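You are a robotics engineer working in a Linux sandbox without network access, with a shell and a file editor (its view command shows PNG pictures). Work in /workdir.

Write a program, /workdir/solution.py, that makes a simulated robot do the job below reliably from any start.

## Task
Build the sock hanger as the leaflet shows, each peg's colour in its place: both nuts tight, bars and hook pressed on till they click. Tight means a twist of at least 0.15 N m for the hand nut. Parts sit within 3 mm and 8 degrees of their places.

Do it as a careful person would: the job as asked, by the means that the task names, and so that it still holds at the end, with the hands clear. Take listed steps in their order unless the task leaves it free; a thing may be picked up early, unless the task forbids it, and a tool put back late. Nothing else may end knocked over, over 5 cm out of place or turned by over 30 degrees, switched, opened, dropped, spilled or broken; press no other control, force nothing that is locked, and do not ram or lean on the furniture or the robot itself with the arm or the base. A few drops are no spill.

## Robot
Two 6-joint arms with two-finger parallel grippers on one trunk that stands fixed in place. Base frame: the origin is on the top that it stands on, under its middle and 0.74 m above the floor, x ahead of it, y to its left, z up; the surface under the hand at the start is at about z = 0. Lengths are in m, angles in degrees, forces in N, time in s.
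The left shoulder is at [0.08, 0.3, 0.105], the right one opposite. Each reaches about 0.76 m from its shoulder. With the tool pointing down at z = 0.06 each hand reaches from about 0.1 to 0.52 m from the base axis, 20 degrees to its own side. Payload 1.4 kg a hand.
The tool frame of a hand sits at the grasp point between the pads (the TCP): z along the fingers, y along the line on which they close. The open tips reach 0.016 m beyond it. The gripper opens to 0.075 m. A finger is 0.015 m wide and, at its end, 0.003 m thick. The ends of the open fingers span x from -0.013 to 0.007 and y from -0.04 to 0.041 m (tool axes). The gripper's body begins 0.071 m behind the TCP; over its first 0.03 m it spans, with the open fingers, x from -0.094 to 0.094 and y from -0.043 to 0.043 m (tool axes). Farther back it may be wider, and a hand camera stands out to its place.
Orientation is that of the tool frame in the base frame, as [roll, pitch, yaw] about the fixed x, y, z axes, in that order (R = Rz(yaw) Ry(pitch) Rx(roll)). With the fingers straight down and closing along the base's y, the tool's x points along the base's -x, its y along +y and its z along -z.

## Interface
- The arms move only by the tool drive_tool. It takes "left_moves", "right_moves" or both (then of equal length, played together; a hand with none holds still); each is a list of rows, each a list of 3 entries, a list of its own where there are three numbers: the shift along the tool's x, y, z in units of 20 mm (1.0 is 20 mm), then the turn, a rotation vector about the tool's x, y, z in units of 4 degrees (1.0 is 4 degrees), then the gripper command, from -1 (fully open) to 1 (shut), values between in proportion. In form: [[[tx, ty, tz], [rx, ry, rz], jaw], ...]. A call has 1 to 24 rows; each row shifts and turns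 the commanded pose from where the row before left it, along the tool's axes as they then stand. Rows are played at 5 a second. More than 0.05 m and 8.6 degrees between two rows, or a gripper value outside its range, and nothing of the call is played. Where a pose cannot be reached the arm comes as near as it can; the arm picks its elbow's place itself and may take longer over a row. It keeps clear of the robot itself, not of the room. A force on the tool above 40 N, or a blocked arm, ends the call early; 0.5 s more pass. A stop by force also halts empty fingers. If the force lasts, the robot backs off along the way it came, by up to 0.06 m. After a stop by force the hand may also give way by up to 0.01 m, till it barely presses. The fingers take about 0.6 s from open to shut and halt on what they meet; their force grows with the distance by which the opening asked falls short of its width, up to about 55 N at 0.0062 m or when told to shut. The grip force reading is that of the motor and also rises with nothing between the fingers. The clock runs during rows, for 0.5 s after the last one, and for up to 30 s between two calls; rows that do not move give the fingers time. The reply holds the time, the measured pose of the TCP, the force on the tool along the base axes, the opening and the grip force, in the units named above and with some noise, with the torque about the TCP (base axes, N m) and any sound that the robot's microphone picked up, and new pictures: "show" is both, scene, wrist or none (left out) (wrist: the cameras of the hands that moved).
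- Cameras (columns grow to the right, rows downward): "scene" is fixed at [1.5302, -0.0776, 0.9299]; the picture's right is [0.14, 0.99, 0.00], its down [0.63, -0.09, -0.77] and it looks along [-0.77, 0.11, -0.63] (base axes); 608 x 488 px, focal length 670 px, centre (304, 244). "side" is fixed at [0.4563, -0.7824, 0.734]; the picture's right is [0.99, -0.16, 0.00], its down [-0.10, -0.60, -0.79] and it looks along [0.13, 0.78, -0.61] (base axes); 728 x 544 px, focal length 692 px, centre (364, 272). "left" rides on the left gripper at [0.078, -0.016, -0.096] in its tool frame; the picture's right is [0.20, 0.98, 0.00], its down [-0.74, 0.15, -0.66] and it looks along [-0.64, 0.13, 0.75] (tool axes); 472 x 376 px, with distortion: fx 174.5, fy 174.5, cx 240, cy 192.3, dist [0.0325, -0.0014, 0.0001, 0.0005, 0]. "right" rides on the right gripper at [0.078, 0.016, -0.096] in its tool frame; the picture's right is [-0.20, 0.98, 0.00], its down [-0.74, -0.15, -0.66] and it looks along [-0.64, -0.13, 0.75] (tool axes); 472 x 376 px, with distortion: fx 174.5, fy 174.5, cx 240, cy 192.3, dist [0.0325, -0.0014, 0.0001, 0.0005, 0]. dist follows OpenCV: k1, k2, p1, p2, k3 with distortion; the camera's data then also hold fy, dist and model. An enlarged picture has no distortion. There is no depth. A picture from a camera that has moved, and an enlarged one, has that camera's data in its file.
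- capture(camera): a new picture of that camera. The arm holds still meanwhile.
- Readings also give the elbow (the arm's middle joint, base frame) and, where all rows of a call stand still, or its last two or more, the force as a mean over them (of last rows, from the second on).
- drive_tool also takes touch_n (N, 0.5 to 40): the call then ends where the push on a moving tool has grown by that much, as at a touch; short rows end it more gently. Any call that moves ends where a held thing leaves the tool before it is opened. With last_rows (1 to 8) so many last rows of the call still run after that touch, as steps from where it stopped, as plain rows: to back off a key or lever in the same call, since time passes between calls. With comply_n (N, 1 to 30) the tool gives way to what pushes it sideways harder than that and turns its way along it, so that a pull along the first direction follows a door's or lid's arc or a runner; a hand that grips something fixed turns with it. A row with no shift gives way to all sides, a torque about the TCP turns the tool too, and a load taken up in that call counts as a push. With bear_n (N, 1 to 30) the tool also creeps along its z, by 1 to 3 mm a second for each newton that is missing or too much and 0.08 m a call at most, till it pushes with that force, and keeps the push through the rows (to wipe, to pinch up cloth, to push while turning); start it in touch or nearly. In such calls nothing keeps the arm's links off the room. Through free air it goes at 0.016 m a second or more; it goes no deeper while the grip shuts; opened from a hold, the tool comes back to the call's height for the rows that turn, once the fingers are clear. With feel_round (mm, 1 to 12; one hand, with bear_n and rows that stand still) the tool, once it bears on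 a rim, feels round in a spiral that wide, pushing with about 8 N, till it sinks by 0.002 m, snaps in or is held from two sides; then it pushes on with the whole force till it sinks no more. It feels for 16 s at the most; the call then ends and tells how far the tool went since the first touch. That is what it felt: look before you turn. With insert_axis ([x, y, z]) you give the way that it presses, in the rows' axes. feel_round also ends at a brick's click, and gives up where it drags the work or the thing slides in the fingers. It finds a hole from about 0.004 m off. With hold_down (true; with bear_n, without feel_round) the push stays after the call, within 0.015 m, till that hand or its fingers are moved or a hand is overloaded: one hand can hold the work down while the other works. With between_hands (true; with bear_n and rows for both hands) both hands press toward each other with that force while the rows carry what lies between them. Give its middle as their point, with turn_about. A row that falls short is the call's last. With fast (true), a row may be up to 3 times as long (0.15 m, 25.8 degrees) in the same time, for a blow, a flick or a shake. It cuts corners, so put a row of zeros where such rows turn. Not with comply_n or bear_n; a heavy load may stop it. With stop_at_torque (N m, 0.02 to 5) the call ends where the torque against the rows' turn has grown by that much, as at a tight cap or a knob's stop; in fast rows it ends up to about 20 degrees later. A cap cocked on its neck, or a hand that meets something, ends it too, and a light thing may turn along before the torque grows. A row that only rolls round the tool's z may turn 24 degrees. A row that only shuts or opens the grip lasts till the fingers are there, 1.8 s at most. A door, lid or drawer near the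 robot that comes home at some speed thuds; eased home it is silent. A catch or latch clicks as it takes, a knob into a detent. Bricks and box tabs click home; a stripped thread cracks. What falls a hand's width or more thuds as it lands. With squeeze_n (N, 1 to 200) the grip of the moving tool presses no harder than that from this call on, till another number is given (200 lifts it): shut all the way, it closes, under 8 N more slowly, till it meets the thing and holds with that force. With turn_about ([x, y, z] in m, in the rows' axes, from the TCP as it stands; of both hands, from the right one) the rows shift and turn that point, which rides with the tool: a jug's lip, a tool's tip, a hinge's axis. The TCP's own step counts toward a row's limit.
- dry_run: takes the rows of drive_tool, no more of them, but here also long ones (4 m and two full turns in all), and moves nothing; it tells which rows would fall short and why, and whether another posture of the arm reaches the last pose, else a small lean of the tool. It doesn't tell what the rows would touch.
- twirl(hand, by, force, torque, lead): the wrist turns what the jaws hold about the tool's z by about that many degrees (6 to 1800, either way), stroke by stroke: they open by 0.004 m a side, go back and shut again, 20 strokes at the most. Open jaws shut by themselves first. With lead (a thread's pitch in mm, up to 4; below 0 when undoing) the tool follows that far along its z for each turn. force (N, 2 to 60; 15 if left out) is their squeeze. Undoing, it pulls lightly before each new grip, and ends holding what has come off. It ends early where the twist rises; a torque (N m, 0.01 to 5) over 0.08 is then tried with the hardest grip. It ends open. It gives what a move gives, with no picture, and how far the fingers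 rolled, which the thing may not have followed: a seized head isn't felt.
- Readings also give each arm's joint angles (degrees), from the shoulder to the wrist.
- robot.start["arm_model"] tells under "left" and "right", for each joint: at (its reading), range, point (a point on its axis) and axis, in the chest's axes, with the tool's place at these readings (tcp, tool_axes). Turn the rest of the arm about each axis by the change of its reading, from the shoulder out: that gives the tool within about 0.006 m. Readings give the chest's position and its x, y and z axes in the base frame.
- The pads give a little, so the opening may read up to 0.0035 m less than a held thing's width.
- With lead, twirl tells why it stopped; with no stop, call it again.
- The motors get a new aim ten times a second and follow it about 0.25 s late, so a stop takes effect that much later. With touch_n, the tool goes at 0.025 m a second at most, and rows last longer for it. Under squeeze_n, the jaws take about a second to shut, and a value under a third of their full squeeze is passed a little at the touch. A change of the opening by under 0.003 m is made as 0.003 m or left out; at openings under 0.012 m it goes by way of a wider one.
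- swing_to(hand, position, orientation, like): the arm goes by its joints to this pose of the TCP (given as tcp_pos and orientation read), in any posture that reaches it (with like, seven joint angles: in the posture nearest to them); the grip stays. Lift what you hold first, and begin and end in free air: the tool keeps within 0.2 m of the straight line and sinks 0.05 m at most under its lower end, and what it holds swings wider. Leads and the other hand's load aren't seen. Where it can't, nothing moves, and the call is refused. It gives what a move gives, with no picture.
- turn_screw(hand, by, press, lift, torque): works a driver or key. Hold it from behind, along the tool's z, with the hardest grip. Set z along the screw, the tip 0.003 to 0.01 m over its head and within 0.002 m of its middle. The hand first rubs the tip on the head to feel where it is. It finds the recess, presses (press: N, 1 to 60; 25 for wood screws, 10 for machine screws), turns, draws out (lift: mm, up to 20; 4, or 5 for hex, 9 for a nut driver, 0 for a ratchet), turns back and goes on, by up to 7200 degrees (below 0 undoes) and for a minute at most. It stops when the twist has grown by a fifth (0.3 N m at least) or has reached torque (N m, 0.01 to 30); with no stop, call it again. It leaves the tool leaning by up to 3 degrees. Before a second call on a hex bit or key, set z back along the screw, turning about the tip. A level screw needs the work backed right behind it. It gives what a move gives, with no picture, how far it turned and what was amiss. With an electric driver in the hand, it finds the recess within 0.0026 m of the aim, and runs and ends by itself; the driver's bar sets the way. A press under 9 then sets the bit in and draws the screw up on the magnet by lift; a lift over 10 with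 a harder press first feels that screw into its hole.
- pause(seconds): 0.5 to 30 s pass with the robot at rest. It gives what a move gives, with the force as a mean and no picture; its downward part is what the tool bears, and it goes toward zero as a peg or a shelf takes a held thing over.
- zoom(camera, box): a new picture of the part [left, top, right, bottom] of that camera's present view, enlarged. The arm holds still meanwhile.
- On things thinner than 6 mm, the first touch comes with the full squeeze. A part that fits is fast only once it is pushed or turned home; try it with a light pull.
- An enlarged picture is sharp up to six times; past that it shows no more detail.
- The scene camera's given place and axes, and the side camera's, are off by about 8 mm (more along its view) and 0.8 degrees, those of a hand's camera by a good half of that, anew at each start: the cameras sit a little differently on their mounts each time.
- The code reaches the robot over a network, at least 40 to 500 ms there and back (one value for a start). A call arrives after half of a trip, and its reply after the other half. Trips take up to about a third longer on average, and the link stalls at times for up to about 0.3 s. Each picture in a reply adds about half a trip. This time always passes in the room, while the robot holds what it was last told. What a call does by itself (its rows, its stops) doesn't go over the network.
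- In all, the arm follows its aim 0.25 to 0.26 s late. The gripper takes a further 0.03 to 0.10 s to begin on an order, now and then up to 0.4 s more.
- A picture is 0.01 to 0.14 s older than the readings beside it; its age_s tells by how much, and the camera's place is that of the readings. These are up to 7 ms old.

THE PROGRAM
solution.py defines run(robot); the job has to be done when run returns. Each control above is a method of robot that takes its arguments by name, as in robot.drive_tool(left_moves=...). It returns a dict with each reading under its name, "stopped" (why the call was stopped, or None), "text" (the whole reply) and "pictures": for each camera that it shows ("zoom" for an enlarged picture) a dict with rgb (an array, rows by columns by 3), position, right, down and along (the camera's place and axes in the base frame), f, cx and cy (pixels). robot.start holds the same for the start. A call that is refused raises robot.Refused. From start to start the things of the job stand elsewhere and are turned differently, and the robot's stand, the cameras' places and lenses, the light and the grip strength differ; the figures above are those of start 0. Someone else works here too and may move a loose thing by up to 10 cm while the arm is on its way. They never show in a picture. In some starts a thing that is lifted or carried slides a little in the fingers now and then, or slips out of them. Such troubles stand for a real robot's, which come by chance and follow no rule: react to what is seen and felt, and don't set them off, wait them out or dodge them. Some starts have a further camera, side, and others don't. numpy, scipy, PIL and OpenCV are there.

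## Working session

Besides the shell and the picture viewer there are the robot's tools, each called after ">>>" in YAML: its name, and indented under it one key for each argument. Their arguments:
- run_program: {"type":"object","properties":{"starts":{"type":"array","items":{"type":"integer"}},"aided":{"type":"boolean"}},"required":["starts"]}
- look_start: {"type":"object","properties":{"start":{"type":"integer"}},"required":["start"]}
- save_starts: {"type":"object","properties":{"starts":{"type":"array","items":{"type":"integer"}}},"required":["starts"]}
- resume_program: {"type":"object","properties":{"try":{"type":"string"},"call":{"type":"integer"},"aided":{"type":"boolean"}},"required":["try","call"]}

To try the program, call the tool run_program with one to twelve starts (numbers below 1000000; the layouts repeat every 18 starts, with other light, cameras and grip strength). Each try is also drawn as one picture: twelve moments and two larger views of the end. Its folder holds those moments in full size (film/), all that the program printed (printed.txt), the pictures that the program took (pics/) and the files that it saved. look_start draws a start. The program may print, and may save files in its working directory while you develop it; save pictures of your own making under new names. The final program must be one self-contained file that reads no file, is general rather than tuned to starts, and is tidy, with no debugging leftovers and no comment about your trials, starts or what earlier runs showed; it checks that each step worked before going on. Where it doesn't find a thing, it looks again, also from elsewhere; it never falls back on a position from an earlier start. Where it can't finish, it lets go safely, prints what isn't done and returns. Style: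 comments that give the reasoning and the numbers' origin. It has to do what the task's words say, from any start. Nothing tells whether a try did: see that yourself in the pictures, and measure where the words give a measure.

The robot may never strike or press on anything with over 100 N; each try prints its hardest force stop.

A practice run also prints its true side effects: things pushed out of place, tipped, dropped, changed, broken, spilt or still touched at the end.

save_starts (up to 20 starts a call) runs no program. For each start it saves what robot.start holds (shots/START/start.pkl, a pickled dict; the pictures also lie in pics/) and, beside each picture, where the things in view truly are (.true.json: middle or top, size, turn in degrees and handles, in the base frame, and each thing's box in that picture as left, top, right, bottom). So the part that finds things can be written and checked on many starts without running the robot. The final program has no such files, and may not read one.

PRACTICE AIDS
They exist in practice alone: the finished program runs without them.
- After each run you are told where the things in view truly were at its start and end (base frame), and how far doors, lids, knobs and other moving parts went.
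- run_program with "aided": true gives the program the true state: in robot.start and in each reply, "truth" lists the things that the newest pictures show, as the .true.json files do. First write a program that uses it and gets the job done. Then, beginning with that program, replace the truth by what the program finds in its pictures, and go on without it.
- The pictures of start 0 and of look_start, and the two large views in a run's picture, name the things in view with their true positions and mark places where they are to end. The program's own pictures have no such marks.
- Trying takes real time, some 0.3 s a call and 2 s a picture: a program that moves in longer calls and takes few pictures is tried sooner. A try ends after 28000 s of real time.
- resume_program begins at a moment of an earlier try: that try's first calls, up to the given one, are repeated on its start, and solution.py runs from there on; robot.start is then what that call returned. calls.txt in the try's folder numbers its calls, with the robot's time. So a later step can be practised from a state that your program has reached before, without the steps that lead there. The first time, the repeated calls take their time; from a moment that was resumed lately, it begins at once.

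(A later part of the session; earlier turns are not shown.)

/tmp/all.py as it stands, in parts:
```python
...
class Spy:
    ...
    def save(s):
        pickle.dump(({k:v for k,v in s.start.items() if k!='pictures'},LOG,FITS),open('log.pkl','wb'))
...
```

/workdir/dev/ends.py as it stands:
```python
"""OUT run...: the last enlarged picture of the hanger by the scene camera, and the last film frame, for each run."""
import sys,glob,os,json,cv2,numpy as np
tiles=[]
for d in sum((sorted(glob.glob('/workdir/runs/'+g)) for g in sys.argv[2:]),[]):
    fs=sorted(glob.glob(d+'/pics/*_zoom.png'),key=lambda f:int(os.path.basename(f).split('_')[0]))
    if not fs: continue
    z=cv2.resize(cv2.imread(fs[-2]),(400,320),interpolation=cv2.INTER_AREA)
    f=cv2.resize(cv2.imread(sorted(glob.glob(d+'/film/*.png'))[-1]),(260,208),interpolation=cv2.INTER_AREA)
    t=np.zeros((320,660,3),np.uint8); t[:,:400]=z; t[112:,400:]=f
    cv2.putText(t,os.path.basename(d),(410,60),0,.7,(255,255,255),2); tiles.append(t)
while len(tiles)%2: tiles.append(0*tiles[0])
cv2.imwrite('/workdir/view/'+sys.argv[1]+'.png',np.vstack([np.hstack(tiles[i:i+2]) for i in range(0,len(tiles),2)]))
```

>>> run_program:
  starts: [54,55,93,58,59,64,65,67,69,70,71,812346]
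  aided: false

```text
start 54: the program ran to its end; ended at 1480 s after 1116 calls; force stops 0; side effects: none; picture: runs/055_start54/film.png
truly, at the start (base frame, m): hanging peg middle [0.387, 0.187, 0.055], turned 135.0 degrees; hanging peg middle [0.29, 0.089, 0.055], turned 135.0 degrees; hanging peg middle [0.324, 0.185, 0.055], turned 135.0 degrees; hanging peg middle [0.42, 0.219, 0.055], turned 135.0 degrees; hanging peg middle [0.322, 0.122, 0.055], turned 135.0 degrees; hanging peg middle [0.356, 0.218, 0.055], turned 135.0 degrees; hanging peg middle [0.259, 0.12, 0.055], turned 135.0 degrees; hanging peg middle [0.355, 0.154, 0.055], turned 135.0 degrees; hanging peg middle [0.389, 0.25, 0.055], turned 135.0 degrees; hanging peg middle [0.291, 0.153, 0.055], turned 135.0 degrees; hanger post middle [0.318, 0.269, 0.038], turned -135.0 degrees; cross bar middle [0.761, -0.252, 0.027], turned 135.0 degrees; cross bar middle [0.732, -0.223, 0.027], turned 135.0 degrees; cross bar middle [0.703, -0.194, 0.027], turned 135.0 degrees; cross bar middle [0.674, -0.165, 0.027], turned 135.0 degrees; hand nut middle [0.608, 0.042, 0.019], turned 135.0 degrees
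truly, at the end (base frame, m): hanging peg middle [0.477, 0.146, 0.081], turned 134.0 degrees; hanging peg middle [0.547, -0.163, 0.081], turned 134.0 degrees; hanging peg middle [0.665, -0.048, 0.081], turned 134.0 degrees; hanging peg middle [0.36, 0.032, 0.081], turned 135.0 degrees; hanging peg middle [0.509, -0.123, 0.081], turned 134.0 degrees; hanging peg middle [0.398, -0.008, 0.081], turned 134.0 degrees; hanging peg middle [0.626, -0.009, 0.081], turned 134.0 degrees; hanging peg middle [0.516, 0.107, 0.081], turned 134.0 degrees; hanging peg middle [0.394, 0.114, 0.067], turned 135.0 degrees; hanging peg middle [0.63, -0.131, 0.067], turned 134.0 degrees; hanger post middle [0.512, -0.008, 0.117], turned -46.0 degrees; cross bar middle [0.606, -0.105, 0.095], turned 134.0 degrees; cross bar middle [0.568, -0.066, 0.095], turned 134.0 degrees; cross bar middle [0.456, 0.049, 0.095], turned 134.0 degrees; cross bar middle [0.418, 0.089, 0.095], turned 134.0 degrees; hand nut middle [0.486, 0.019, 0.106], turned 146.0 degrees
Trying again, as the hook is not seen in the hand.
The hanger is built.

start 55: the program ran to its end; ended at 1684 s after 1087 calls; force stops 0; side effects: none; picture: runs/055_start55/film.png
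truly, at the start (base frame, m): hanging peg middle [0.387, 0.187, 0.055], turned 135.0 degrees; hanging peg middle [0.29, 0.089, 0.055], turned 135.0 degrees; hanging peg middle [0.324, 0.185, 0.055], turned 135.0 degrees; hanging peg middle [0.42, 0.219, 0.055], turned 135.0 degrees; hanging peg middle [0.322, 0.122, 0.055], turned 135.0 degrees; hanging peg middle [0.356, 0.218, 0.055], turned 135.0 degrees; hanging peg middle [0.259, 0.12, 0.055], turned 135.0 degrees; hanging peg middle [0.355, 0.154, 0.055], turned 135.0 degrees; hanging peg middle [0.389, 0.25, 0.055], turned 135.0 degrees; hanging peg middle [0.291, 0.153, 0.055], turned 135.0 degrees; hanger post middle [0.318, 0.269, 0.038], turned -135.0 degrees; cross bar middle [0.761, -0.252, 0.027], turned 135.0 degrees; cross bar middle [0.732, -0.223, 0.027], turned 135.0 degrees; cross bar middle [0.703, -0.194, 0.027], turned 135.0 degrees; cross bar middle [0.674, -0.165, 0.027], turned 135.0 degrees; hand nut middle [0.608, 0.042, 0.019], turned 135.0 degrees
truly, at the end (base frame, m): hanging peg middle [0.479, 0.146, 0.081], turned 134.0 degrees; hanging peg middle [0.549, -0.162, 0.081], turned 134.0 degrees; hanging peg middle [0.667, -0.048, 0.081], turned 134.0 degrees; hanging peg middle [0.361, 0.031, 0.081], turned 135.0 degrees; hanging peg middle [0.4, -0.009, 0.081], turned 135.0 degrees; hanging peg middle [0.628, -0.008, 0.081], turned 135.0 degrees; hanging peg middle [0.512, -0.124, 0.081], turned 135.0 degrees; hanging peg middle [0.516, 0.107, 0.081], turned 134.0 degrees; hanging peg middle [0.396, 0.114, 0.067], turned 134.0 degrees; hanging peg middle [0.633, -0.13, 0.067], turned 135.0 degrees; hanger post middle [0.513, -0.008, 0.117], turned -46.0 degrees; cross bar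 middle [0.608, -0.105, 0.095], turned 134.0 degrees; cross bar middle [0.57, -0.065, 0.095], turned 135.0 degrees; cross bar middle [0.458, 0.049, 0.095], turned 135.0 degrees; cross bar middle [0.42, 0.089, 0.095], turned 135.0 degrees; hand nut middle [0.487, 0.019, 0.106], turned 153.0 degrees
The hanger is built.

start 93: the program ran to its end; ended at 1382 s after 1019 calls; force stops 1, the hardest at 40 N; side effects: none; picture: runs/055_start93/film.png
truly, at the start (base frame, m): hanging peg middle [0.387, 0.187, 0.055], turned 135.0 degrees; hanging peg middle [0.29, 0.089, 0.055], turned 135.0 degrees; hanging peg middle [0.324, 0.185, 0.055], turned 135.0 degrees; hanging peg middle [0.42, 0.219, 0.055], turned 135.0 degrees; hanging peg middle [0.322, 0.122, 0.055], turned 135.0 degrees; hanging peg middle [0.356, 0.218, 0.055], turned 135.0 degrees; hanging peg middle [0.259, 0.12, 0.055], turned 135.0 degrees; hanging peg middle [0.355, 0.154, 0.055], turned 135.0 degrees; hanging peg middle [0.389, 0.25, 0.055], turned 135.0 degrees; hanging peg middle [0.291, 0.153, 0.055], turned 135.0 degrees; hanger post middle [0.318, 0.269, 0.038], turned -135.0 degrees; cross bar middle [0.761, -0.252, 0.027], turned 135.0 degrees; cross bar middle [0.732, -0.223, 0.027], turned 135.0 degrees; cross bar middle [0.703, -0.194, 0.027], turned 135.0 degrees; cross bar middle [0.674, -0.165, 0.027], turned 135.0 degrees; hand nut middle [0.608, 0.042, 0.019], turned 135.0 degrees
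truly, at the end (base frame, m): hanging peg middle [0.477, 0.145, 0.081], turned 135.0 degrees; hanging peg middle [0.547, -0.165, 0.081], turned 134.0 degrees; hanging peg middle [0.664, -0.05, 0.081], turned 134.0 degrees; hanging peg middle [0.36, 0.03, 0.081], turned 135.0 degrees; hanging peg middle [0.508, -0.125, 0.081], turned 134.0 degrees; hanging peg middle [0.397, -0.009, 0.081], turned 133.0 degrees; hanging peg middle [0.627, -0.011, 0.081], turned 135.0 degrees; hanging peg middle [0.516, 0.105, 0.081], turned 133.0 degrees; hanging peg middle [0.394, 0.113, 0.067], turned 134.0 degrees; hanging peg middle [0.63, -0.133, 0.067], turned 134.0 degrees; hanger post middle [0.512, -0.01, 0.117], turned -46.0 degrees; cross bar middle [0.606, -0.107, 0.095], turned 134.0 degrees; cross bar middle [0.567, -0.068, 0.095], turned 134.0 degrees; cross bar middle [0.457, 0.048, 0.095], turned 133.0 degrees; cross bar middle [0.418, 0.087, 0.095], turned 135.0 degrees; hand nut middle [0.486, 0.017, 0.106], turned 141.0 degrees
The hanger is built.

start 58: the program ran to its end; ended at 1600 s after 1044 calls; force stops 0; side effects: none; picture: runs/055_start58/film.png
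truly, at the start (base frame, m): hanging peg middle [0.387, 0.187, 0.055], turned 135.0 degrees; hanging peg middle [0.29, 0.089, 0.055], turned 135.0 degrees; hanging peg middle [0.324, 0.185, 0.055], turned 135.0 degrees; hanging peg middle [0.42, 0.219, 0.055], turned 135.0 degrees; hanging peg middle [0.322, 0.122, 0.055], turned 135.0 degrees; hanging peg middle [0.356, 0.218, 0.055], turned 135.0 degrees; hanging peg middle [0.259, 0.12, 0.055], turned 135.0 degrees; hanging peg middle [0.355, 0.154, 0.055], turned 135.0 degrees; hanging peg middle [0.389, 0.25, 0.055], turned 135.0 degrees; hanging peg middle [0.291, 0.153, 0.055], turned 135.0 degrees; hanger post middle [0.318, 0.269, 0.038], turned -135.0 degrees; cross bar middle [0.761, -0.252, 0.027], turned 135.0 degrees; cross bar middle [0.732, -0.223, 0.027], turned 135.0 degrees; cross bar middle [0.703, -0.194, 0.027], turned 135.0 degrees; cross bar middle [0.674, -0.165, 0.027], turned 135.0 degrees; hand nut middle [0.608, 0.042, 0.019], turned 135.0 degrees
truly, at the end (base frame, m): hanging peg middle [0.477, 0.146, 0.081], turned 135.0 degrees; hanging peg middle [0.549, -0.162, 0.081], turned 134.0 degrees; hanging peg middle [0.667, -0.048, 0.081], turned 134.0 degrees; hanging peg middle [0.361, 0.029, 0.081], turned 135.0 degrees; hanging peg middle [0.516, 0.106, 0.081], turned 134.0 degrees; hanging peg middle [0.628, -0.008, 0.081], turned 135.0 degrees; hanging peg middle [0.511, -0.123, 0.081], turned 134.0 degrees; hanging peg middle [0.399, -0.009, 0.081], turned 134.0 degrees; hanging peg middle [0.394, 0.112, 0.067], turned 134.0 degrees; hanging peg middle [0.633, -0.13, 0.067], turned 134.0 degrees; hanger post middle [0.513, -0.009, 0.117], turned 135.0 degrees; cross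 bar middle [0.608, -0.104, 0.095], turned 134.0 degrees; cross bar middle [0.57, -0.065, 0.095], turned 135.0 degrees; cross bar middle [0.458, 0.049, 0.095], turned 134.0 degrees; cross bar middle [0.419, 0.088, 0.095], turned 135.0 degrees; hand nut middle [0.487, 0.019, 0.106], turned 147.0 degrees
The hanger is built.

start 59: the program ran to its end; ended at 1649 s after 1055 calls; force stops 0; side effects: none; picture: runs/055_start59/film.png
truly, at the start (base frame, m): hanging peg middle [0.387, 0.187, 0.055], turned 135.0 degrees; hanging peg middle [0.29, 0.089, 0.055], turned 135.0 degrees; hanging peg middle [0.324, 0.185, 0.055], turned 135.0 degrees; hanging peg middle [0.42, 0.219, 0.055], turned 135.0 degrees; hanging peg middle [0.322, 0.122, 0.055], turned 135.0 degrees; hanging peg middle [0.356, 0.218, 0.055], turned 135.0 degrees; hanging peg middle [0.259, 0.12, 0.055], turned 135.0 degrees; hanging peg middle [0.355, 0.154, 0.055], turned 135.0 degrees; hanging peg middle [0.389, 0.25, 0.055], turned 135.0 degrees; hanging peg middle [0.291, 0.153, 0.055], turned 135.0 degrees; hanger post middle [0.318, 0.269, 0.038], turned -135.0 degrees; cross bar middle [0.761, -0.252, 0.027], turned 135.0 degrees; cross bar middle [0.732, -0.223, 0.027], turned 135.0 degrees; cross bar middle [0.703, -0.194, 0.027], turned 135.0 degrees; cross bar middle [0.674, -0.165, 0.027], turned 135.0 degrees; hand nut middle [0.608, 0.042, 0.019], turned 135.0 degrees
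truly, at the end (base frame, m): hanging peg middle [0.359, 0.032, 0.081], turned 134.0 degrees; hanging peg middle [0.547, -0.159, 0.081], turned 133.0 degrees; hanging peg middle [0.666, -0.047, 0.081], turned 134.0 degrees; hanging peg middle [0.477, 0.147, 0.081], turned 134.0 degrees; hanging peg middle [0.51, -0.121, 0.081], turned 132.0 degrees; hanging peg middle [0.397, -0.007, 0.081], turned 134.0 degrees; hanging peg middle [0.627, -0.007, 0.081], turned 134.0 degrees; hanging peg middle [0.516, 0.107, 0.081], turned 134.0 degrees; hanging peg middle [0.394, 0.115, 0.067], turned 134.0 degrees; hanging peg middle [0.631, -0.128, 0.067], turned 136.0 degrees; hanger post middle [0.512, -0.007, 0.117], turned 135.0 degrees; cross bar middle [0.607, -0.103, 0.095], turned 133.0 degrees; cross bar middle [0.568, -0.064, 0.095], turned 134.0 degrees; cross bar middle [0.456, 0.05, 0.095], turned 134.0 degrees; cross bar middle [0.418, 0.09, 0.095], turned 134.0 degrees; hand nut middle [0.486, 0.02, 0.106], turned 140.0 degrees
Trying again, as the jaws did not close on the bar.
The hanger is built.

start 64: the program ran to its end; ended at 1555 s after 1026 calls; force stops 0; side effects: none; picture: runs/055_start64/film.png
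truly, at the start (base frame, m): hanging peg middle [0.387, 0.187, 0.055], turned 135.0 degrees; hanging peg middle [0.29, 0.089, 0.055], turned 135.0 degrees; hanging peg middle [0.324, 0.185, 0.055], turned 135.0 degrees; hanging peg middle [0.42, 0.219, 0.055], turned 135.0 degrees; hanging peg middle [0.322, 0.122, 0.055], turned 135.0 degrees; hanging peg middle [0.356, 0.218, 0.055], turned 135.0 degrees; hanging peg middle [0.259, 0.12, 0.055], turned 135.0 degrees; hanging peg middle [0.355, 0.154, 0.055], turned 135.0 degrees; hanging peg middle [0.389, 0.25, 0.055], turned 135.0 degrees; hanging peg middle [0.291, 0.153, 0.055], turned 135.0 degrees; hanger post middle [0.318, 0.269, 0.038], turned -135.0 degrees; cross bar middle [0.761, -0.252, 0.027], turned 135.0 degrees; cross bar middle [0.732, -0.223, 0.027], turned 135.0 degrees; cross bar middle [0.703, -0.194, 0.027], turned 135.0 degrees; cross bar middle [0.674, -0.165, 0.027], turned 135.0 degrees; hand nut middle [0.608, 0.042, 0.019], turned 135.0 degrees
truly, at the end (base frame, m): hanging peg middle [0.478, 0.146, 0.081], turned 135.0 degrees; hanging peg middle [0.549, -0.162, 0.081], turned 134.0 degrees; hanging peg middle [0.668, -0.047, 0.081], turned 134.0 degrees; hanging peg middle [0.361, 0.03, 0.081], turned 135.0 degrees; hanging peg middle [0.399, -0.009, 0.081], turned 134.0 degrees; hanging peg middle [0.628, -0.007, 0.081], turned 135.0 degrees; hanging peg middle [0.511, -0.123, 0.081], turned 135.0 degrees; hanging peg middle [0.516, 0.107, 0.081], turned 135.0 degrees; hanging peg middle [0.395, 0.113, 0.067], turned 135.0 degrees; hanging peg middle [0.633, -0.129, 0.067], turned 134.0 degrees; hanger post middle [0.514, -0.008, 0.117], turned 135.0 degrees; cross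 bar middle [0.608, -0.105, 0.095], turned 134.0 degrees; cross bar middle [0.57, -0.065, 0.095], turned 135.0 degrees; cross bar middle [0.458, 0.049, 0.095], turned 134.0 degrees; cross bar middle [0.419, 0.088, 0.095], turned 135.0 degrees; hand nut middle [0.487, 0.019, 0.106], turned 136.0 degrees
The hanger is built.

start 65: the simulator could not run this start; take another

start 67: the program ran to its end; ended at 1782 s after 1035 calls; force stops 0; side effects: none; picture: runs/055_start67/film.png
truly, at the start (base frame, m): hanging peg middle [0.387, 0.187, 0.055], turned 135.0 degrees; hanging peg middle [0.29, 0.089, 0.055], turned 135.0 degrees; hanging peg middle [0.324, 0.185, 0.055], turned 135.0 degrees; hanging peg middle [0.42, 0.219, 0.055], turned 135.0 degrees; hanging peg middle [0.322, 0.122, 0.055], turned 135.0 degrees; hanging peg middle [0.356, 0.218, 0.055], turned 135.0 degrees; hanging peg middle [0.259, 0.12, 0.055], turned 135.0 degrees; hanging peg middle [0.355, 0.154, 0.055], turned 135.0 degrees; hanging peg middle [0.389, 0.25, 0.055], turned 135.0 degrees; hanging peg middle [0.291, 0.153, 0.055], turned 135.0 degrees; hanger post middle [0.318, 0.269, 0.038], turned -135.0 degrees; cross bar middle [0.761, -0.252, 0.027], turned 135.0 degrees; cross bar middle [0.732, -0.223, 0.027], turned 135.0 degrees; cross bar middle [0.703, -0.194, 0.027], turned 135.0 degrees; cross bar middle [0.674, -0.165, 0.027], turned 135.0 degrees; hand nut middle [0.608, 0.042, 0.019], turned 135.0 degrees
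truly, at the end (base frame, m): hanging peg middle [0.478, 0.145, 0.081], turned 135.0 degrees; hanging peg middle [0.549, -0.162, 0.081], turned 134.0 degrees; hanging peg middle [0.667, -0.048, 0.081], turned 133.0 degrees; hanging peg middle [0.361, 0.03, 0.081], turned 134.0 degrees; hanging peg middle [0.517, 0.106, 0.081], turned 134.0 degrees; hanging peg middle [0.628, -0.008, 0.081], turned 135.0 degrees; hanging peg middle [0.512, -0.124, 0.081], turned 134.0 degrees; hanging peg middle [0.399, -0.009, 0.081], turned 133.0 degrees; hanging peg middle [0.395, 0.113, 0.067], turned 134.0 degrees; hanging peg middle [0.633, -0.13, 0.067], turned 135.0 degrees; hanger post middle [0.513, -0.009, 0.117], turned -46.0 degrees; cross bar middle [0.608, -0.106, 0.095], turned 134.0 degrees; cross bar middle [0.57, -0.066, 0.095], turned 135.0 degrees; cross bar middle [0.458, 0.048, 0.095], turned 134.0 degrees; cross bar middle [0.419, 0.088, 0.095], turned 134.0 degrees; hand nut middle [0.487, 0.018, 0.106], turned 141.0 degrees
The hanger is built.

start 69: the program ran to its end; ended at 1536 s after 1116 calls; force stops 0; side effects: none; picture: runs/055_start69/film.png
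truly, at the start (base frame, m): hanging peg middle [0.387, 0.187, 0.055], turned 135.0 degrees; hanging peg middle [0.29, 0.089, 0.055], turned 135.0 degrees; hanging peg middle [0.324, 0.185, 0.055], turned 135.0 degrees; hanging peg middle [0.42, 0.219, 0.055], turned 135.0 degrees; hanging peg middle [0.322, 0.122, 0.055], turned 135.0 degrees; hanging peg middle [0.356, 0.218, 0.055], turned 135.0 degrees; hanging peg middle [0.259, 0.12, 0.055], turned 135.0 degrees; hanging peg middle [0.355, 0.154, 0.055], turned 135.0 degrees; hanging peg middle [0.389, 0.25, 0.055], turned 135.0 degrees; hanging peg middle [0.291, 0.153, 0.055], turned 135.0 degrees; hanger post middle [0.318, 0.269, 0.038], turned -135.0 degrees; cross bar middle [0.761, -0.252, 0.027], turned 135.0 degrees; cross bar middle [0.732, -0.223, 0.027], turned 135.0 degrees; cross bar middle [0.703, -0.194, 0.027], turned 135.0 degrees; cross bar middle [0.674, -0.165, 0.027], turned 135.0 degrees; hand nut middle [0.608, 0.042, 0.019], turned 135.0 degrees
truly, at the end (base frame, m): hanging peg middle [0.479, 0.148, 0.081], turned 135.0 degrees; hanging peg middle [0.551, -0.16, 0.081], turned 134.0 degrees; hanging peg middle [0.668, -0.045, 0.081], turned 134.0 degrees; hanging peg middle [0.362, 0.032, 0.081], turned 134.0 degrees; hanging peg middle [0.517, 0.108, 0.081], turned 134.0 degrees; hanging peg middle [0.629, -0.005, 0.081], turned 135.0 degrees; hanging peg middle [0.512, -0.121, 0.081], turned 135.0 degrees; hanging peg middle [0.4, -0.007, 0.081], turned 134.0 degrees; hanging peg middle [0.396, 0.115, 0.067], turned 135.0 degrees; hanging peg middle [0.634, -0.128, 0.067], turned 134.0 degrees; hanger post middle [0.514, -0.006, 0.117], turned 134.0 degrees; cross bar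 middle [0.609, -0.103, 0.095], turned 134.0 degrees; cross bar middle [0.571, -0.063, 0.095], turned 135.0 degrees; cross bar middle [0.459, 0.051, 0.095], turned 134.0 degrees; cross bar middle [0.42, 0.09, 0.095], turned 135.0 degrees; hand nut middle [0.488, 0.021, 0.106], turned 157.0 degrees
Trying again, as the bar slipped from the fingers.
The hanger is built.

start 70: the program ran to its end; ended at 1515 s after 1091 calls; force stops 0; side effects: none; picture: runs/055_start70/film.png
truly, at the start (base frame, m): hanging peg middle [0.387, 0.187, 0.055], turned 135.0 degrees; hanging peg middle [0.29, 0.089, 0.055], turned 135.0 degrees; hanging peg middle [0.324, 0.185, 0.055], turned 135.0 degrees; hanging peg middle [0.42, 0.219, 0.055], turned 135.0 degrees; hanging peg middle [0.322, 0.122, 0.055], turned 135.0 degrees; hanging peg middle [0.356, 0.218, 0.055], turned 135.0 degrees; hanging peg middle [0.259, 0.12, 0.055], turned 135.0 degrees; hanging peg middle [0.355, 0.154, 0.055], turned 135.0 degrees; hanging peg middle [0.389, 0.25, 0.055], turned 135.0 degrees; hanging peg middle [0.291, 0.153, 0.055], turned 135.0 degrees; hanger post middle [0.318, 0.269, 0.038], turned -135.0 degrees; cross bar middle [0.761, -0.252, 0.027], turned 135.0 degrees; cross bar middle [0.732, -0.223, 0.027], turned 135.0 degrees; cross bar middle [0.703, -0.194, 0.027], turned 135.0 degrees; cross bar middle [0.674, -0.165, 0.027], turned 135.0 degrees; hand nut middle [0.608, 0.042, 0.019], turned 135.0 degrees
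truly, at the end (base frame, m): hanging peg middle [0.478, 0.145, 0.081], turned 134.0 degrees; hanging peg middle [0.546, -0.164, 0.081], turned 133.0 degrees; hanging peg middle [0.664, -0.051, 0.081], turned 134.0 degrees; hanging peg middle [0.36, 0.031, 0.081], turned 134.0 degrees; hanging peg middle [0.517, 0.104, 0.081], turned 133.0 degrees; hanging peg middle [0.627, -0.012, 0.081], turned 133.0 degrees; hanging peg middle [0.508, -0.124, 0.081], turned 133.0 degrees; hanging peg middle [0.397, -0.009, 0.081], turned 133.0 degrees; hanging peg middle [0.395, 0.113, 0.067], turned 133.0 degrees; hanging peg middle [0.629, -0.133, 0.067], turned 135.0 degrees; hanger post middle [0.511, -0.01, 0.117], turned 134.0 degrees; cross bar middle [0.605, -0.107, 0.095], turned 134.0 degrees; cross bar middle [0.567, -0.068, 0.095], turned 133.0 degrees; cross bar middle [0.457, 0.048, 0.095], turned 134.0 degrees; cross bar middle [0.419, 0.088, 0.095], turned 134.0 degrees; hand nut middle [0.486, 0.018, 0.106], turned 144.0 degrees
The hanger is built.

start 71: the program ran to its end; ended at 1424 s after 1082 calls; force stops 0; side effects: none; picture: runs/055_start71/film.png
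truly, at the start (base frame, m): hanging peg middle [0.387, 0.187, 0.055], turned 135.0 degrees; hanging peg middle [0.29, 0.089, 0.055], turned 135.0 degrees; hanging peg middle [0.324, 0.185, 0.055], turned 135.0 degrees; hanging peg middle [0.42, 0.219, 0.055], turned 135.0 degrees; hanging peg middle [0.322, 0.122, 0.055], turned 135.0 degrees; hanging peg middle [0.356, 0.218, 0.055], turned 135.0 degrees; hanging peg middle [0.259, 0.12, 0.055], turned 135.0 degrees; hanging peg middle [0.355, 0.154, 0.055], turned 135.0 degrees; hanging peg middle [0.389, 0.25, 0.055], turned 135.0 degrees; hanging peg middle [0.291, 0.153, 0.055], turned 135.0 degrees; hanger post middle [0.318, 0.269, 0.038], turned -135.0 degrees; cross bar middle [0.761, -0.252, 0.027], turned 135.0 degrees; cross bar middle [0.732, -0.223, 0.027], turned 135.0 degrees; cross bar middle [0.703, -0.194, 0.027], turned 135.0 degrees; cross bar middle [0.674, -0.165, 0.027], turned 135.0 degrees; hand nut middle [0.608, 0.042, 0.019], turned 135.0 degrees
truly, at the end (base frame, m): hanging peg middle [0.525, 0.189, 0.081], turned 126.0 degrees; hanging peg middle [0.553, -0.125, 0.081], turned 126.0 degrees; hanging peg middle [0.685, -0.028, 0.081], turned 126.0 degrees; hanging peg middle [0.393, 0.092, 0.081], turned 126.0 degrees; hanging peg middle [0.521, -0.081, 0.081], turned 126.0 degrees; hanging peg middle [0.425, 0.049, 0.081], turned 126.0 degrees; hanging peg middle [0.652, 0.016, 0.081], turned 126.0 degrees; hanging peg middle [0.558, 0.145, 0.081], turned 126.0 degrees; hanging peg middle [0.438, 0.169, 0.067], turned 126.0 degrees; hanging peg middle [0.64, -0.105, 0.067], turned 126.0 degrees; hanger post middle [0.539, 0.032, 0.117], turned 126.0 degrees; cross bar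 middle [0.619, -0.076, 0.095], turned 126.0 degrees; cross bar middle [0.586, -0.032, 0.095], turned 126.0 degrees; cross bar middle [0.492, 0.097, 0.095], turned 126.0 degrees; cross bar middle [0.459, 0.141, 0.095], turned 126.0 degrees; hand nut middle [0.517, 0.063, 0.106], turned 130.0 degrees
Trying again, as the jaws did not close on the nut.
Trying again, as the jaws did not close on the blue peg.
The hanger is built.

start 812346: the program ran to its end; ended at 649 s after 423 calls; force stops 0; side effects: kw tub was pushed out of place; picture: runs/055_start812346/film.png
truly, at the start (base frame, m): hanging peg middle [0.387, 0.187, 0.055], turned 135.0 degrees; hanging peg middle [0.29, 0.089, 0.055], turned 135.0 degrees; hanging peg middle [0.324, 0.185, 0.055], turned 135.0 degrees; hanging peg middle [0.42, 0.219, 0.055], turned 135.0 degrees; hanging peg middle [0.322, 0.122, 0.055], turned 135.0 degrees; hanging peg middle [0.356, 0.218, 0.055], turned 135.0 degrees; hanging peg middle [0.259, 0.12, 0.055], turned 135.0 degrees; hanging peg middle [0.355, 0.154, 0.055], turned 135.0 degrees; hanging peg middle [0.389, 0.25, 0.055], turned 135.0 degrees; hanging peg middle [0.291, 0.153, 0.055], turned 135.0 degrees; hanger post middle [0.318, 0.269, 0.038], turned -135.0 degrees; cross bar middle [0.761, -0.252, 0.027], turned 135.0 degrees; cross bar middle [0.732, -0.223, 0.027], turned 135.0 degrees; cross bar middle [0.703, -0.194, 0.027], turned 135.0 degrees; cross bar middle [0.674, -0.165, 0.027], turned 135.0 degrees; hand nut middle [0.608, 0.042, 0.019], turned 135.0 degrees
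truly, at the end (base frame, m): hanging peg middle [0.388, 0.186, 0.055], turned 135.0 degrees; hanging peg middle [0.29, 0.089, 0.055], turned 135.0 degrees; hanging peg middle [0.324, 0.184, 0.055], turned 135.0 degrees; hanging peg middle [0.42, 0.219, 0.055], turned 135.0 degrees; hanging peg middle [0.323, 0.121, 0.055], turned 135.0 degrees; hanging peg middle [0.356, 0.217, 0.055], turned 135.0 degrees; hanging peg middle [0.259, 0.12, 0.055], turned 135.0 degrees; hanging peg middle [0.355, 0.153, 0.055], turned 135.0 degrees; hanging peg middle [0.389, 0.25, 0.055], turned 135.0 degrees; hanging peg middle [0.292, 0.152, 0.055], turned 135.0 degrees; hanger post middle [0.319, 0.269, 0.038], turned -136.0 degrees; cross bar middle [0.572, -0.064, 0.096], turned 136.0 degrees; cross bar middle [0.459, 0.049, 0.096], turned 135.0 degrees; cross bar middle [0.25, -0.071, 0.007], turned 26.0 degrees; cross bar middle [0.421, 0.088, 0.096], turned 135.0 degrees; hand nut middle [0.608, 0.042, 0.019], turned 135.0 degrees
Trying again, as the bar slipped from the fingers.
Trying again, as the bar is not where it was left.
Trying again, as the jaws did not close on the bar.
Trying again, as the bar is not where it was left.
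Trying again, as the bar is not where it was.
Trying again, as the bar slipped from the fingers.
Stopped, as neither arm can take the bar to its place. Not done: setting the bars on the spine, pressing the bars home, setting the post on the studs, the first nut, the second nut, the outer bars' pegs, the inner bars' pegs, the spine's pegs, looking the hanger over, putting the leaflet back, the hook, the last look
```

```bash
cd /workdir && export OMP_NUM_THREADS=1 OPENBLAS_NUM_THREADS=1 && python3 dev/ends.py m84 '055_*'
ls runs/055_start812346; wc -l runs/055_start812346/calls.txt
```

```text
calls.txt
film
film.png
pics
printed.txt
solution.py
423 runs/055_start812346/calls.txt
```

View /workdir/view/m84.png

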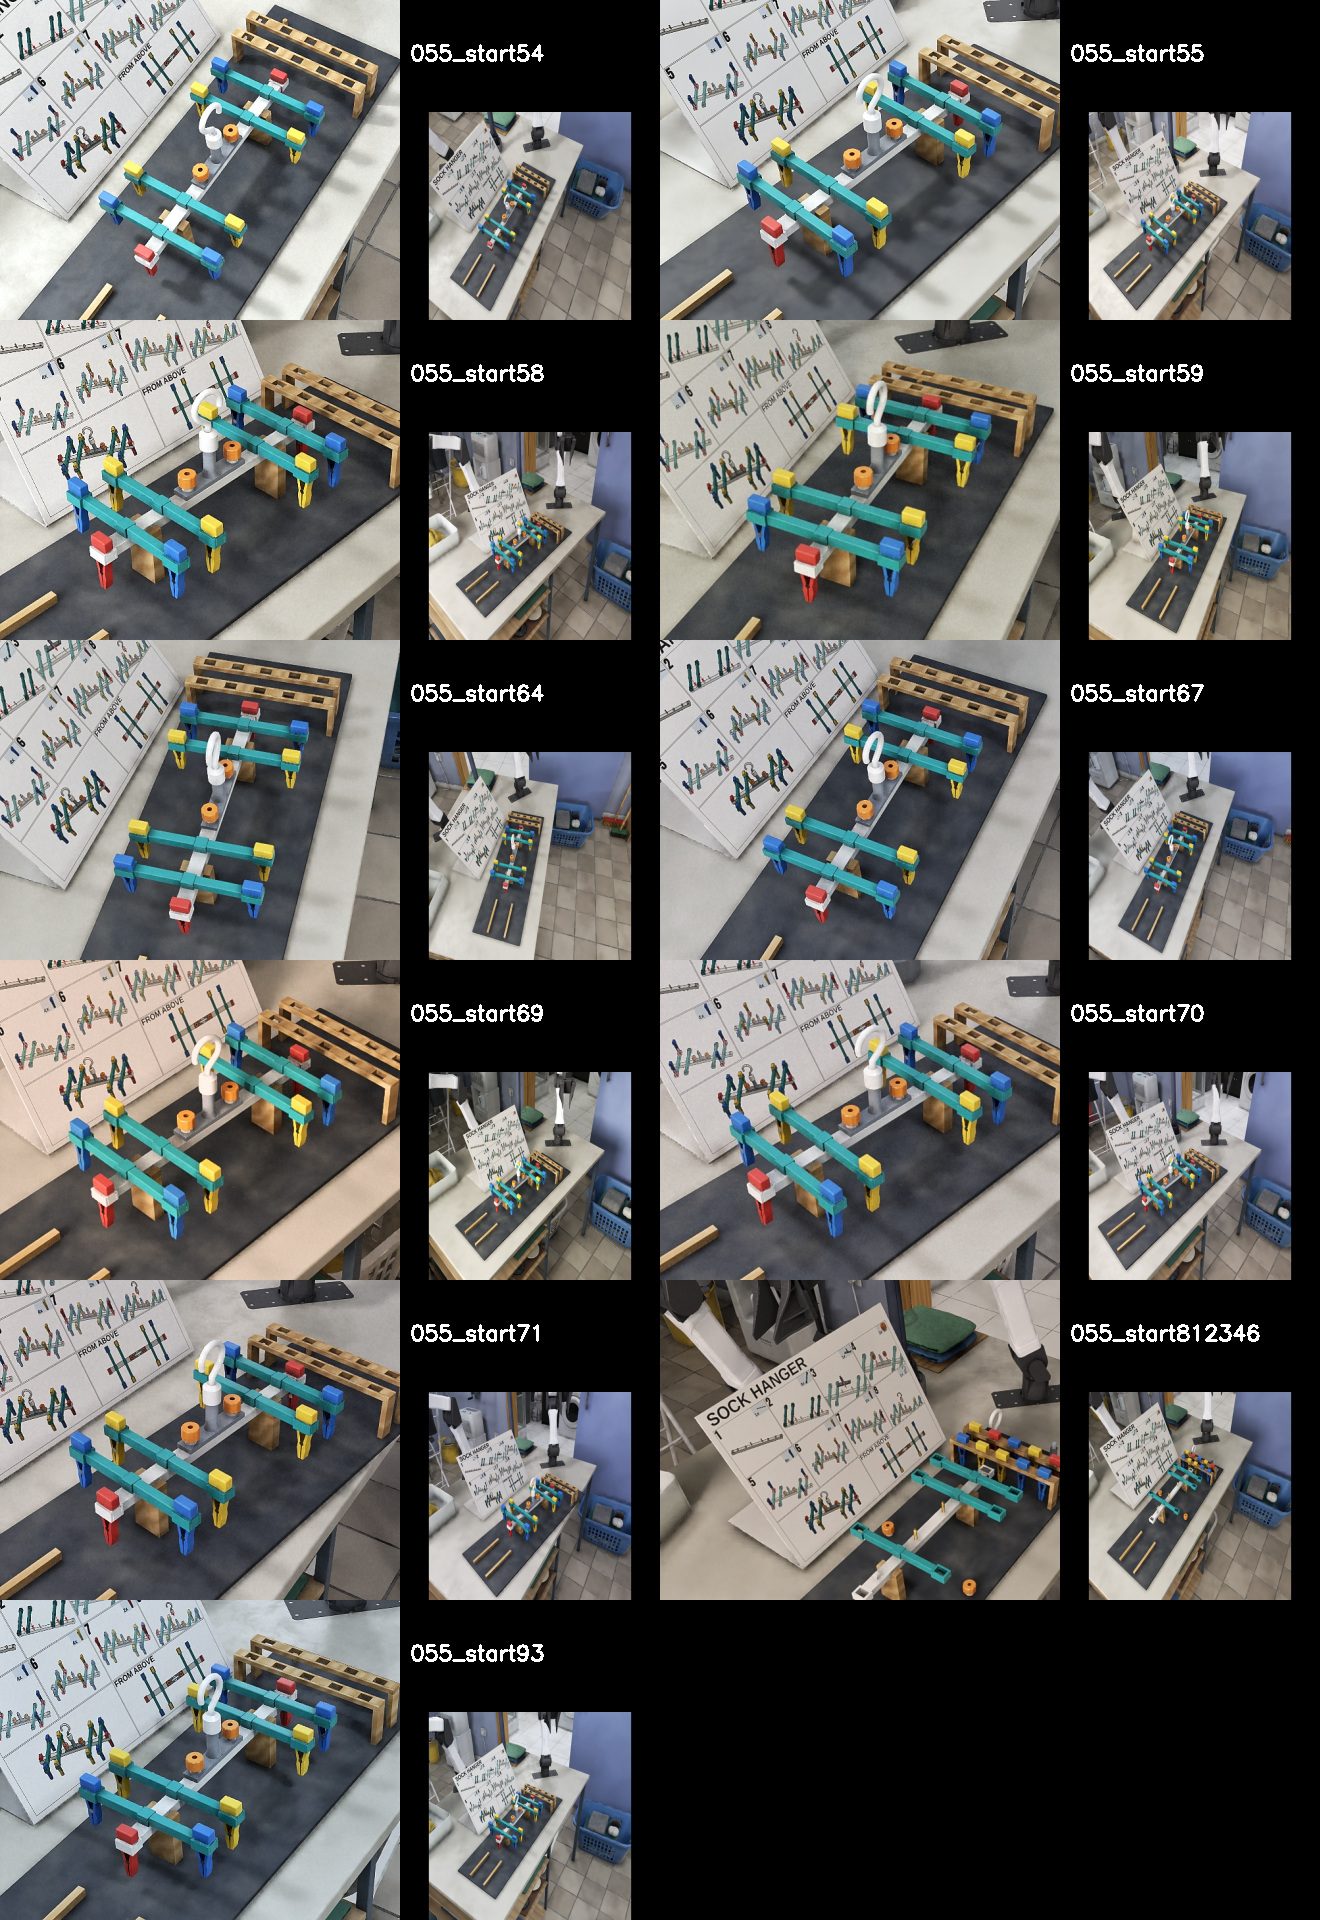

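View /workdir/runs/055_start812346/film.png

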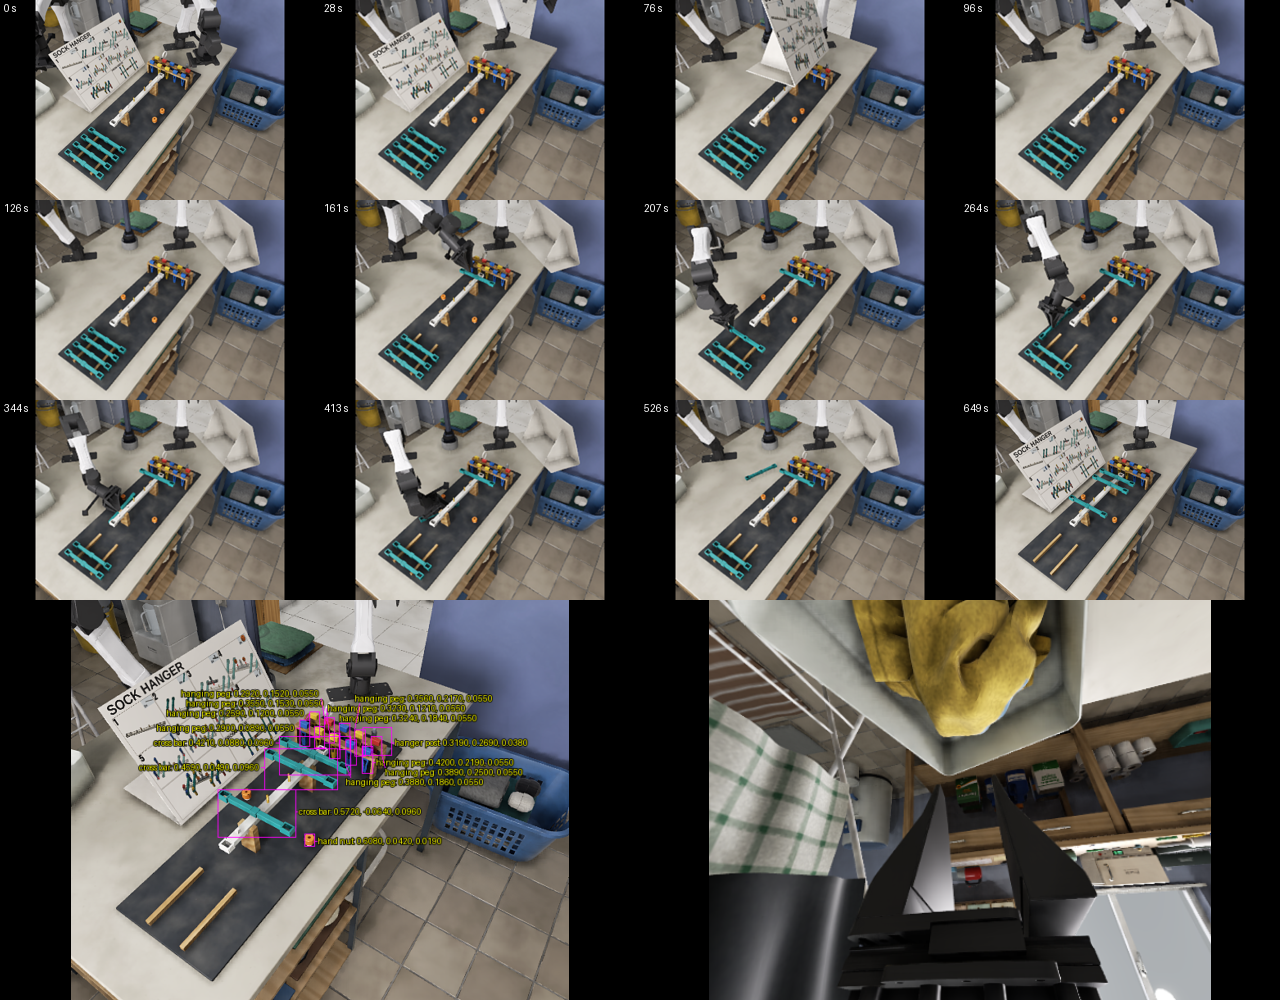

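```bash
cd /workdir && cat runs/055_start812346/printed.txt; cut -c1-170 runs/055_start812346/calls.txt | sed -n '100,135p'; ls runs/055_start812346/pics | wc -l; ls runs/055_start812346/pics | head -5; ls runs/055_start812346/film
```

```text
Trying again, as the bar slipped from the fingers.
Trying again, as the bar is not where it was left.
Trying again, as the jaws did not close on the bar.
Trying again, as the bar is not where it was left.
Trying again, as the bar is not where it was.
Trying again, as the bar slipped from the fingers.
Stopped, as neither arm can take the bar to its place. Not done: setting the bars on the spine, pressing the bars home, setting the post on the studs, the first nut, the second nut, the outer bars' pegs, the inner bars' pegs, the spine's pegs, looking the hanger over, putting the leaflet back, the hook, the last look
100 157.7 s swing_to
101 157.9 s zoom
102 158.2 s zoom
103 159.6 s drive_tool
104 160.9 s drive_tool
105 161.2 s zoom
106 161.5 s zoom
107 165.9 s drive_tool
108 166.2 s zoom
109 166.5 s zoom
110 168.4 s drive_tool
111 168.6 s zoom
112 169.7 s swing_to
113 171.6 s drive_tool
114 173.1 s drive_tool
115 174.2 s drive_tool
116 176.5 s drive_tool
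117 177.5 s swing_to
118 178.6 s drive_tool
119 179.9 s drive_tool
120 180.3 s zoom
121 180.6 s zoom
122 181.2 s zoom
123 181.6 s zoom
124 182.1 s zoom
125 182.5 s zoom
126 186.4 s drive_tool
127 186.6 s zoom
128 186.9 s zoom
129 188.8 s zoom
130 189.1 s zoom
131 195.8 s drive_tool
132 197.3 s pause
133 197.5 s zoom
134 197.8 s zoom
135 199.4 s drive_tool
438
000_left.json
000_left.png
000_right.json
000_right.png
000_scene.json
00_0s.png
01_28s.png
02_76s.png
03_96s.png
04_126s.png
05_161s.png
06_207s.png
07_264s.png
08_344s.png
09_413s.png
10_526s.png
11_649s.png
```

View /workdir/runs/055_start71/film.png

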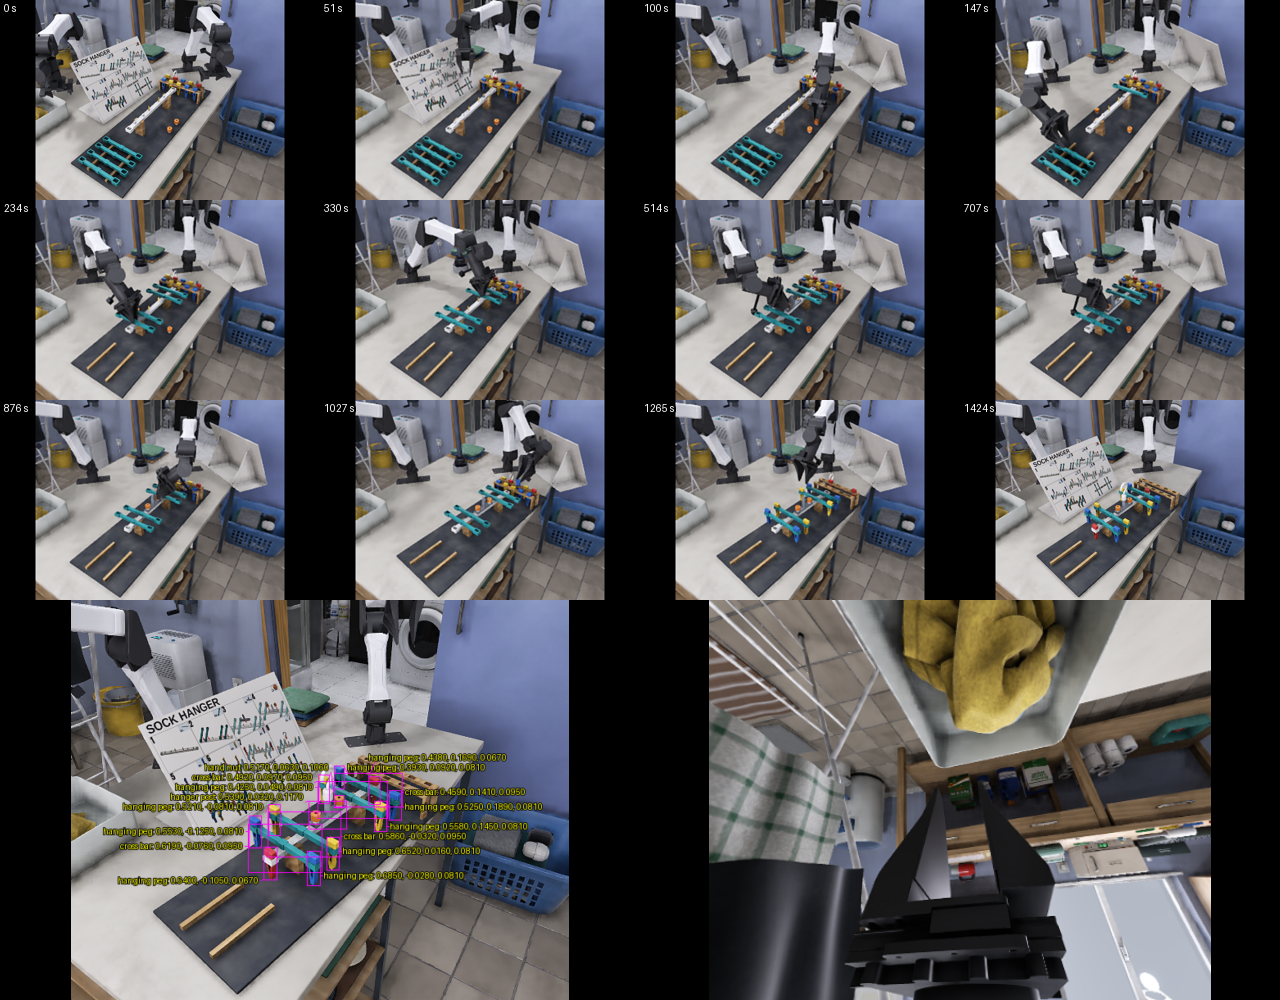

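```bash
cd /workdir && python3 - <<'EOF'
from PIL import Image, ImageDraw
import glob
fs=sorted(glob.glob('runs/055_start71/film/*.png'))
print([ (f.split('/')[-1], Image.open(f).size) for f in fs])
W,H=Image.open(fs[0]).size
sel=fs[:6]
im=Image.new('RGB',(W*3,H*2))
for i,f in enumerate(sel):
    a=Image.open(f).convert('RGB'); ImageDraw.Draw(a).text((5,5),f.split('/')[-1],fill=(255,0,0))
    im.paste(a,((i%3)*W,(i//3)*H))
im.save('view/m85.png'); print(im.size)
fs=sorted(glob.glob('runs/055_start812346/film/*.png'))
sel=fs[6:]
im=Image.new('RGB',(W*3,H*2))
for i,f in enumerate(sel):
    a=Image.open(f).convert('RGB'); ImageDraw.Draw(a).text((5,5),f.split('/')[-1],fill=(255,0,0))
    im.paste(a,((i%3)*W,(i//3)*H))
im.save('view/m86.png')
EOF
ls runs/055_start812346/pics | grep png | tr '\n' ' ' | cut -c1-3800
```

```text
[('00_0s.png', (640, 400)), ('01_51s.png', (640, 400)), ('02_100s.png', (640, 400)), ('03_147s.png', (640, 400)), ('04_234s.png', (640, 400)), ('05_330s.png', (640, 400)), ('06_514s.png', (640, 400)), ('07_707s.png', (640, 400)), ('08_876s.png', (640, 400)), ('09_1027s.png', (640, 400)), ('10_1265s.png', (640, 400)), ('11_1424s.png', (640, 400))]
(1920, 800)
000_left.png 000_right.png 000_scene.png 000_side.png 001_zoom.png 002_zoom.png 003_zoom.png 004_zoom.png 005_zoom.png 012_zoom.png 014_zoom.png 020_zoom.png 022_zoom.png 023_zoom.png 024_zoom.png 025_zoom.png 026_zoom.png 030_zoom.png 031_zoom.png 034_zoom.png 035_zoom.png 036_zoom.png 039_zoom.png 040_zoom.png 041_zoom.png 047_zoom.png 048_zoom.png 054_zoom.png 055_zoom.png 063_zoom.png 064_zoom.png 065_zoom.png 069_zoom.png 070_zoom.png 072_zoom.png 080_zoom.png 081_zoom.png 085_zoom.png 086_zoom.png 090_zoom.png 091_zoom.png 094_zoom.png 095_zoom.png 097_zoom.png 098_zoom.png 100_zoom.png 109_zoom.png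 110_zoom.png 111_zoom.png 113_zoom.png 114_zoom.png 116_zoom.png 117_zoom.png 119_zoom.png 120_zoom.png 124_zoom.png 125_zoom.png 127_zoom.png 128_zoom.png 130_zoom.png 141_zoom.png 142_zoom.png 143_zoom.png 144_zoom.png 145_zoom.png 146_zoom.png 148_zoom.png 149_zoom.png 150_zoom.png 151_zoom.png 155_zoom.png 156_zoom.png 159_zoom.png 167_zoom.png 168_zoom.png 169_zoom.png 174_zoom.png 175_zoom.png 178_zoom.png 179_zoom.png 180_zoom.png 181_zoom.png 182_zoom.png 183_zoom.png 186_zoom.png 187_zoom.png 188_zoom.png 189_zoom.png 192_zoom.png 193_zoom.png 195_zoom.png 201_zoom.png 202_zoom.png 203_zoom.png 208_zoom.png 209_zoom.png 210_zoom.png 211_zoom.png 212_zoom.png 213_zoom.png 214_zoom.png 215_zoom.png 217_zoom.png 218_zoom.png 219_zoom.png 220_zoom.png 223_zoom.png 224_zoom.png 226_zoom.png 238_zoom.png 239_zoom.png 240_zoom.png 242_zoom.png 243_zoom.png 244_zoom.png 246_zoom.png 247_zoom.png 248_zoom.png 249_zoom.png 252_zoom.png 253_zoom.png 255_zoom.png 263_zoom.png 264_zoom.png 265_zoom.png 270_zoom.png 271_zoom.png 274_zoom.png 275_zoom.png 276_zoom.png 277_zoom.png 278_zoom.png 279_zoom.png 281_zoom.png 282_zoom.png 283_zoom.png 284_zoom.png 289_zoom.png 290_zoom.png 293_zoom.png 294_zoom.png 295_zoom.png 296_zoom.png 297_zoom.png 298_zoom.png 302_zoom.png 303_zoom.png 304_zoom.png 305_zoom.png 307_zoom.png 308_zoom.png 310_zoom.png 325_zoom.png 326_zoom.png 327_zoom.png 328_zoom.png 329_zoom.png 330_zoom.png 334_zoom.png 335_zoom.png 336_zoom.png 337_zoom.png 342_zoom.png 343_zoom.png 345_zoom.png 358_zoom.png 359_zoom.png 360_zoom.png 364_zoom.png 365_zoom.png 366_zoom.png 367_zoom.png 368_zoom.png 369_zoom.png 370_zoom.png 371_zoom.png 374_zoom.png 375_zoom.png 376_zoom.png 377_zoom.png 381_zoom.png 382_zoom.png 384_zoom.png 390_zoom.png 391_zoom.png 392_zoom.png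 394_zoom.png 395_zoom.png 398_zoom.png 399_zoom.png 402_zoom.png 403_zoom.png 407_zoom.png 408_zoom.png 411_zoom.png 418_zoom.png 419_zoom.png 420_zoom.png 422_zoom.png 423_zoom.png 426_zoom.png 427_zoom.png 430_zoom.png 431_zoom.png 435_zoom.png 436_zoom.png 437_zoom.png 442_zoom.png 443_zoom.png 447_zoom.png 448_zoom.png 455_zoom.png 456_zoom.png 457_zoom.png 459_zoom.png 460_zoom.png 461_zoom.png 462_zoom.png 463_zoom.png 
```

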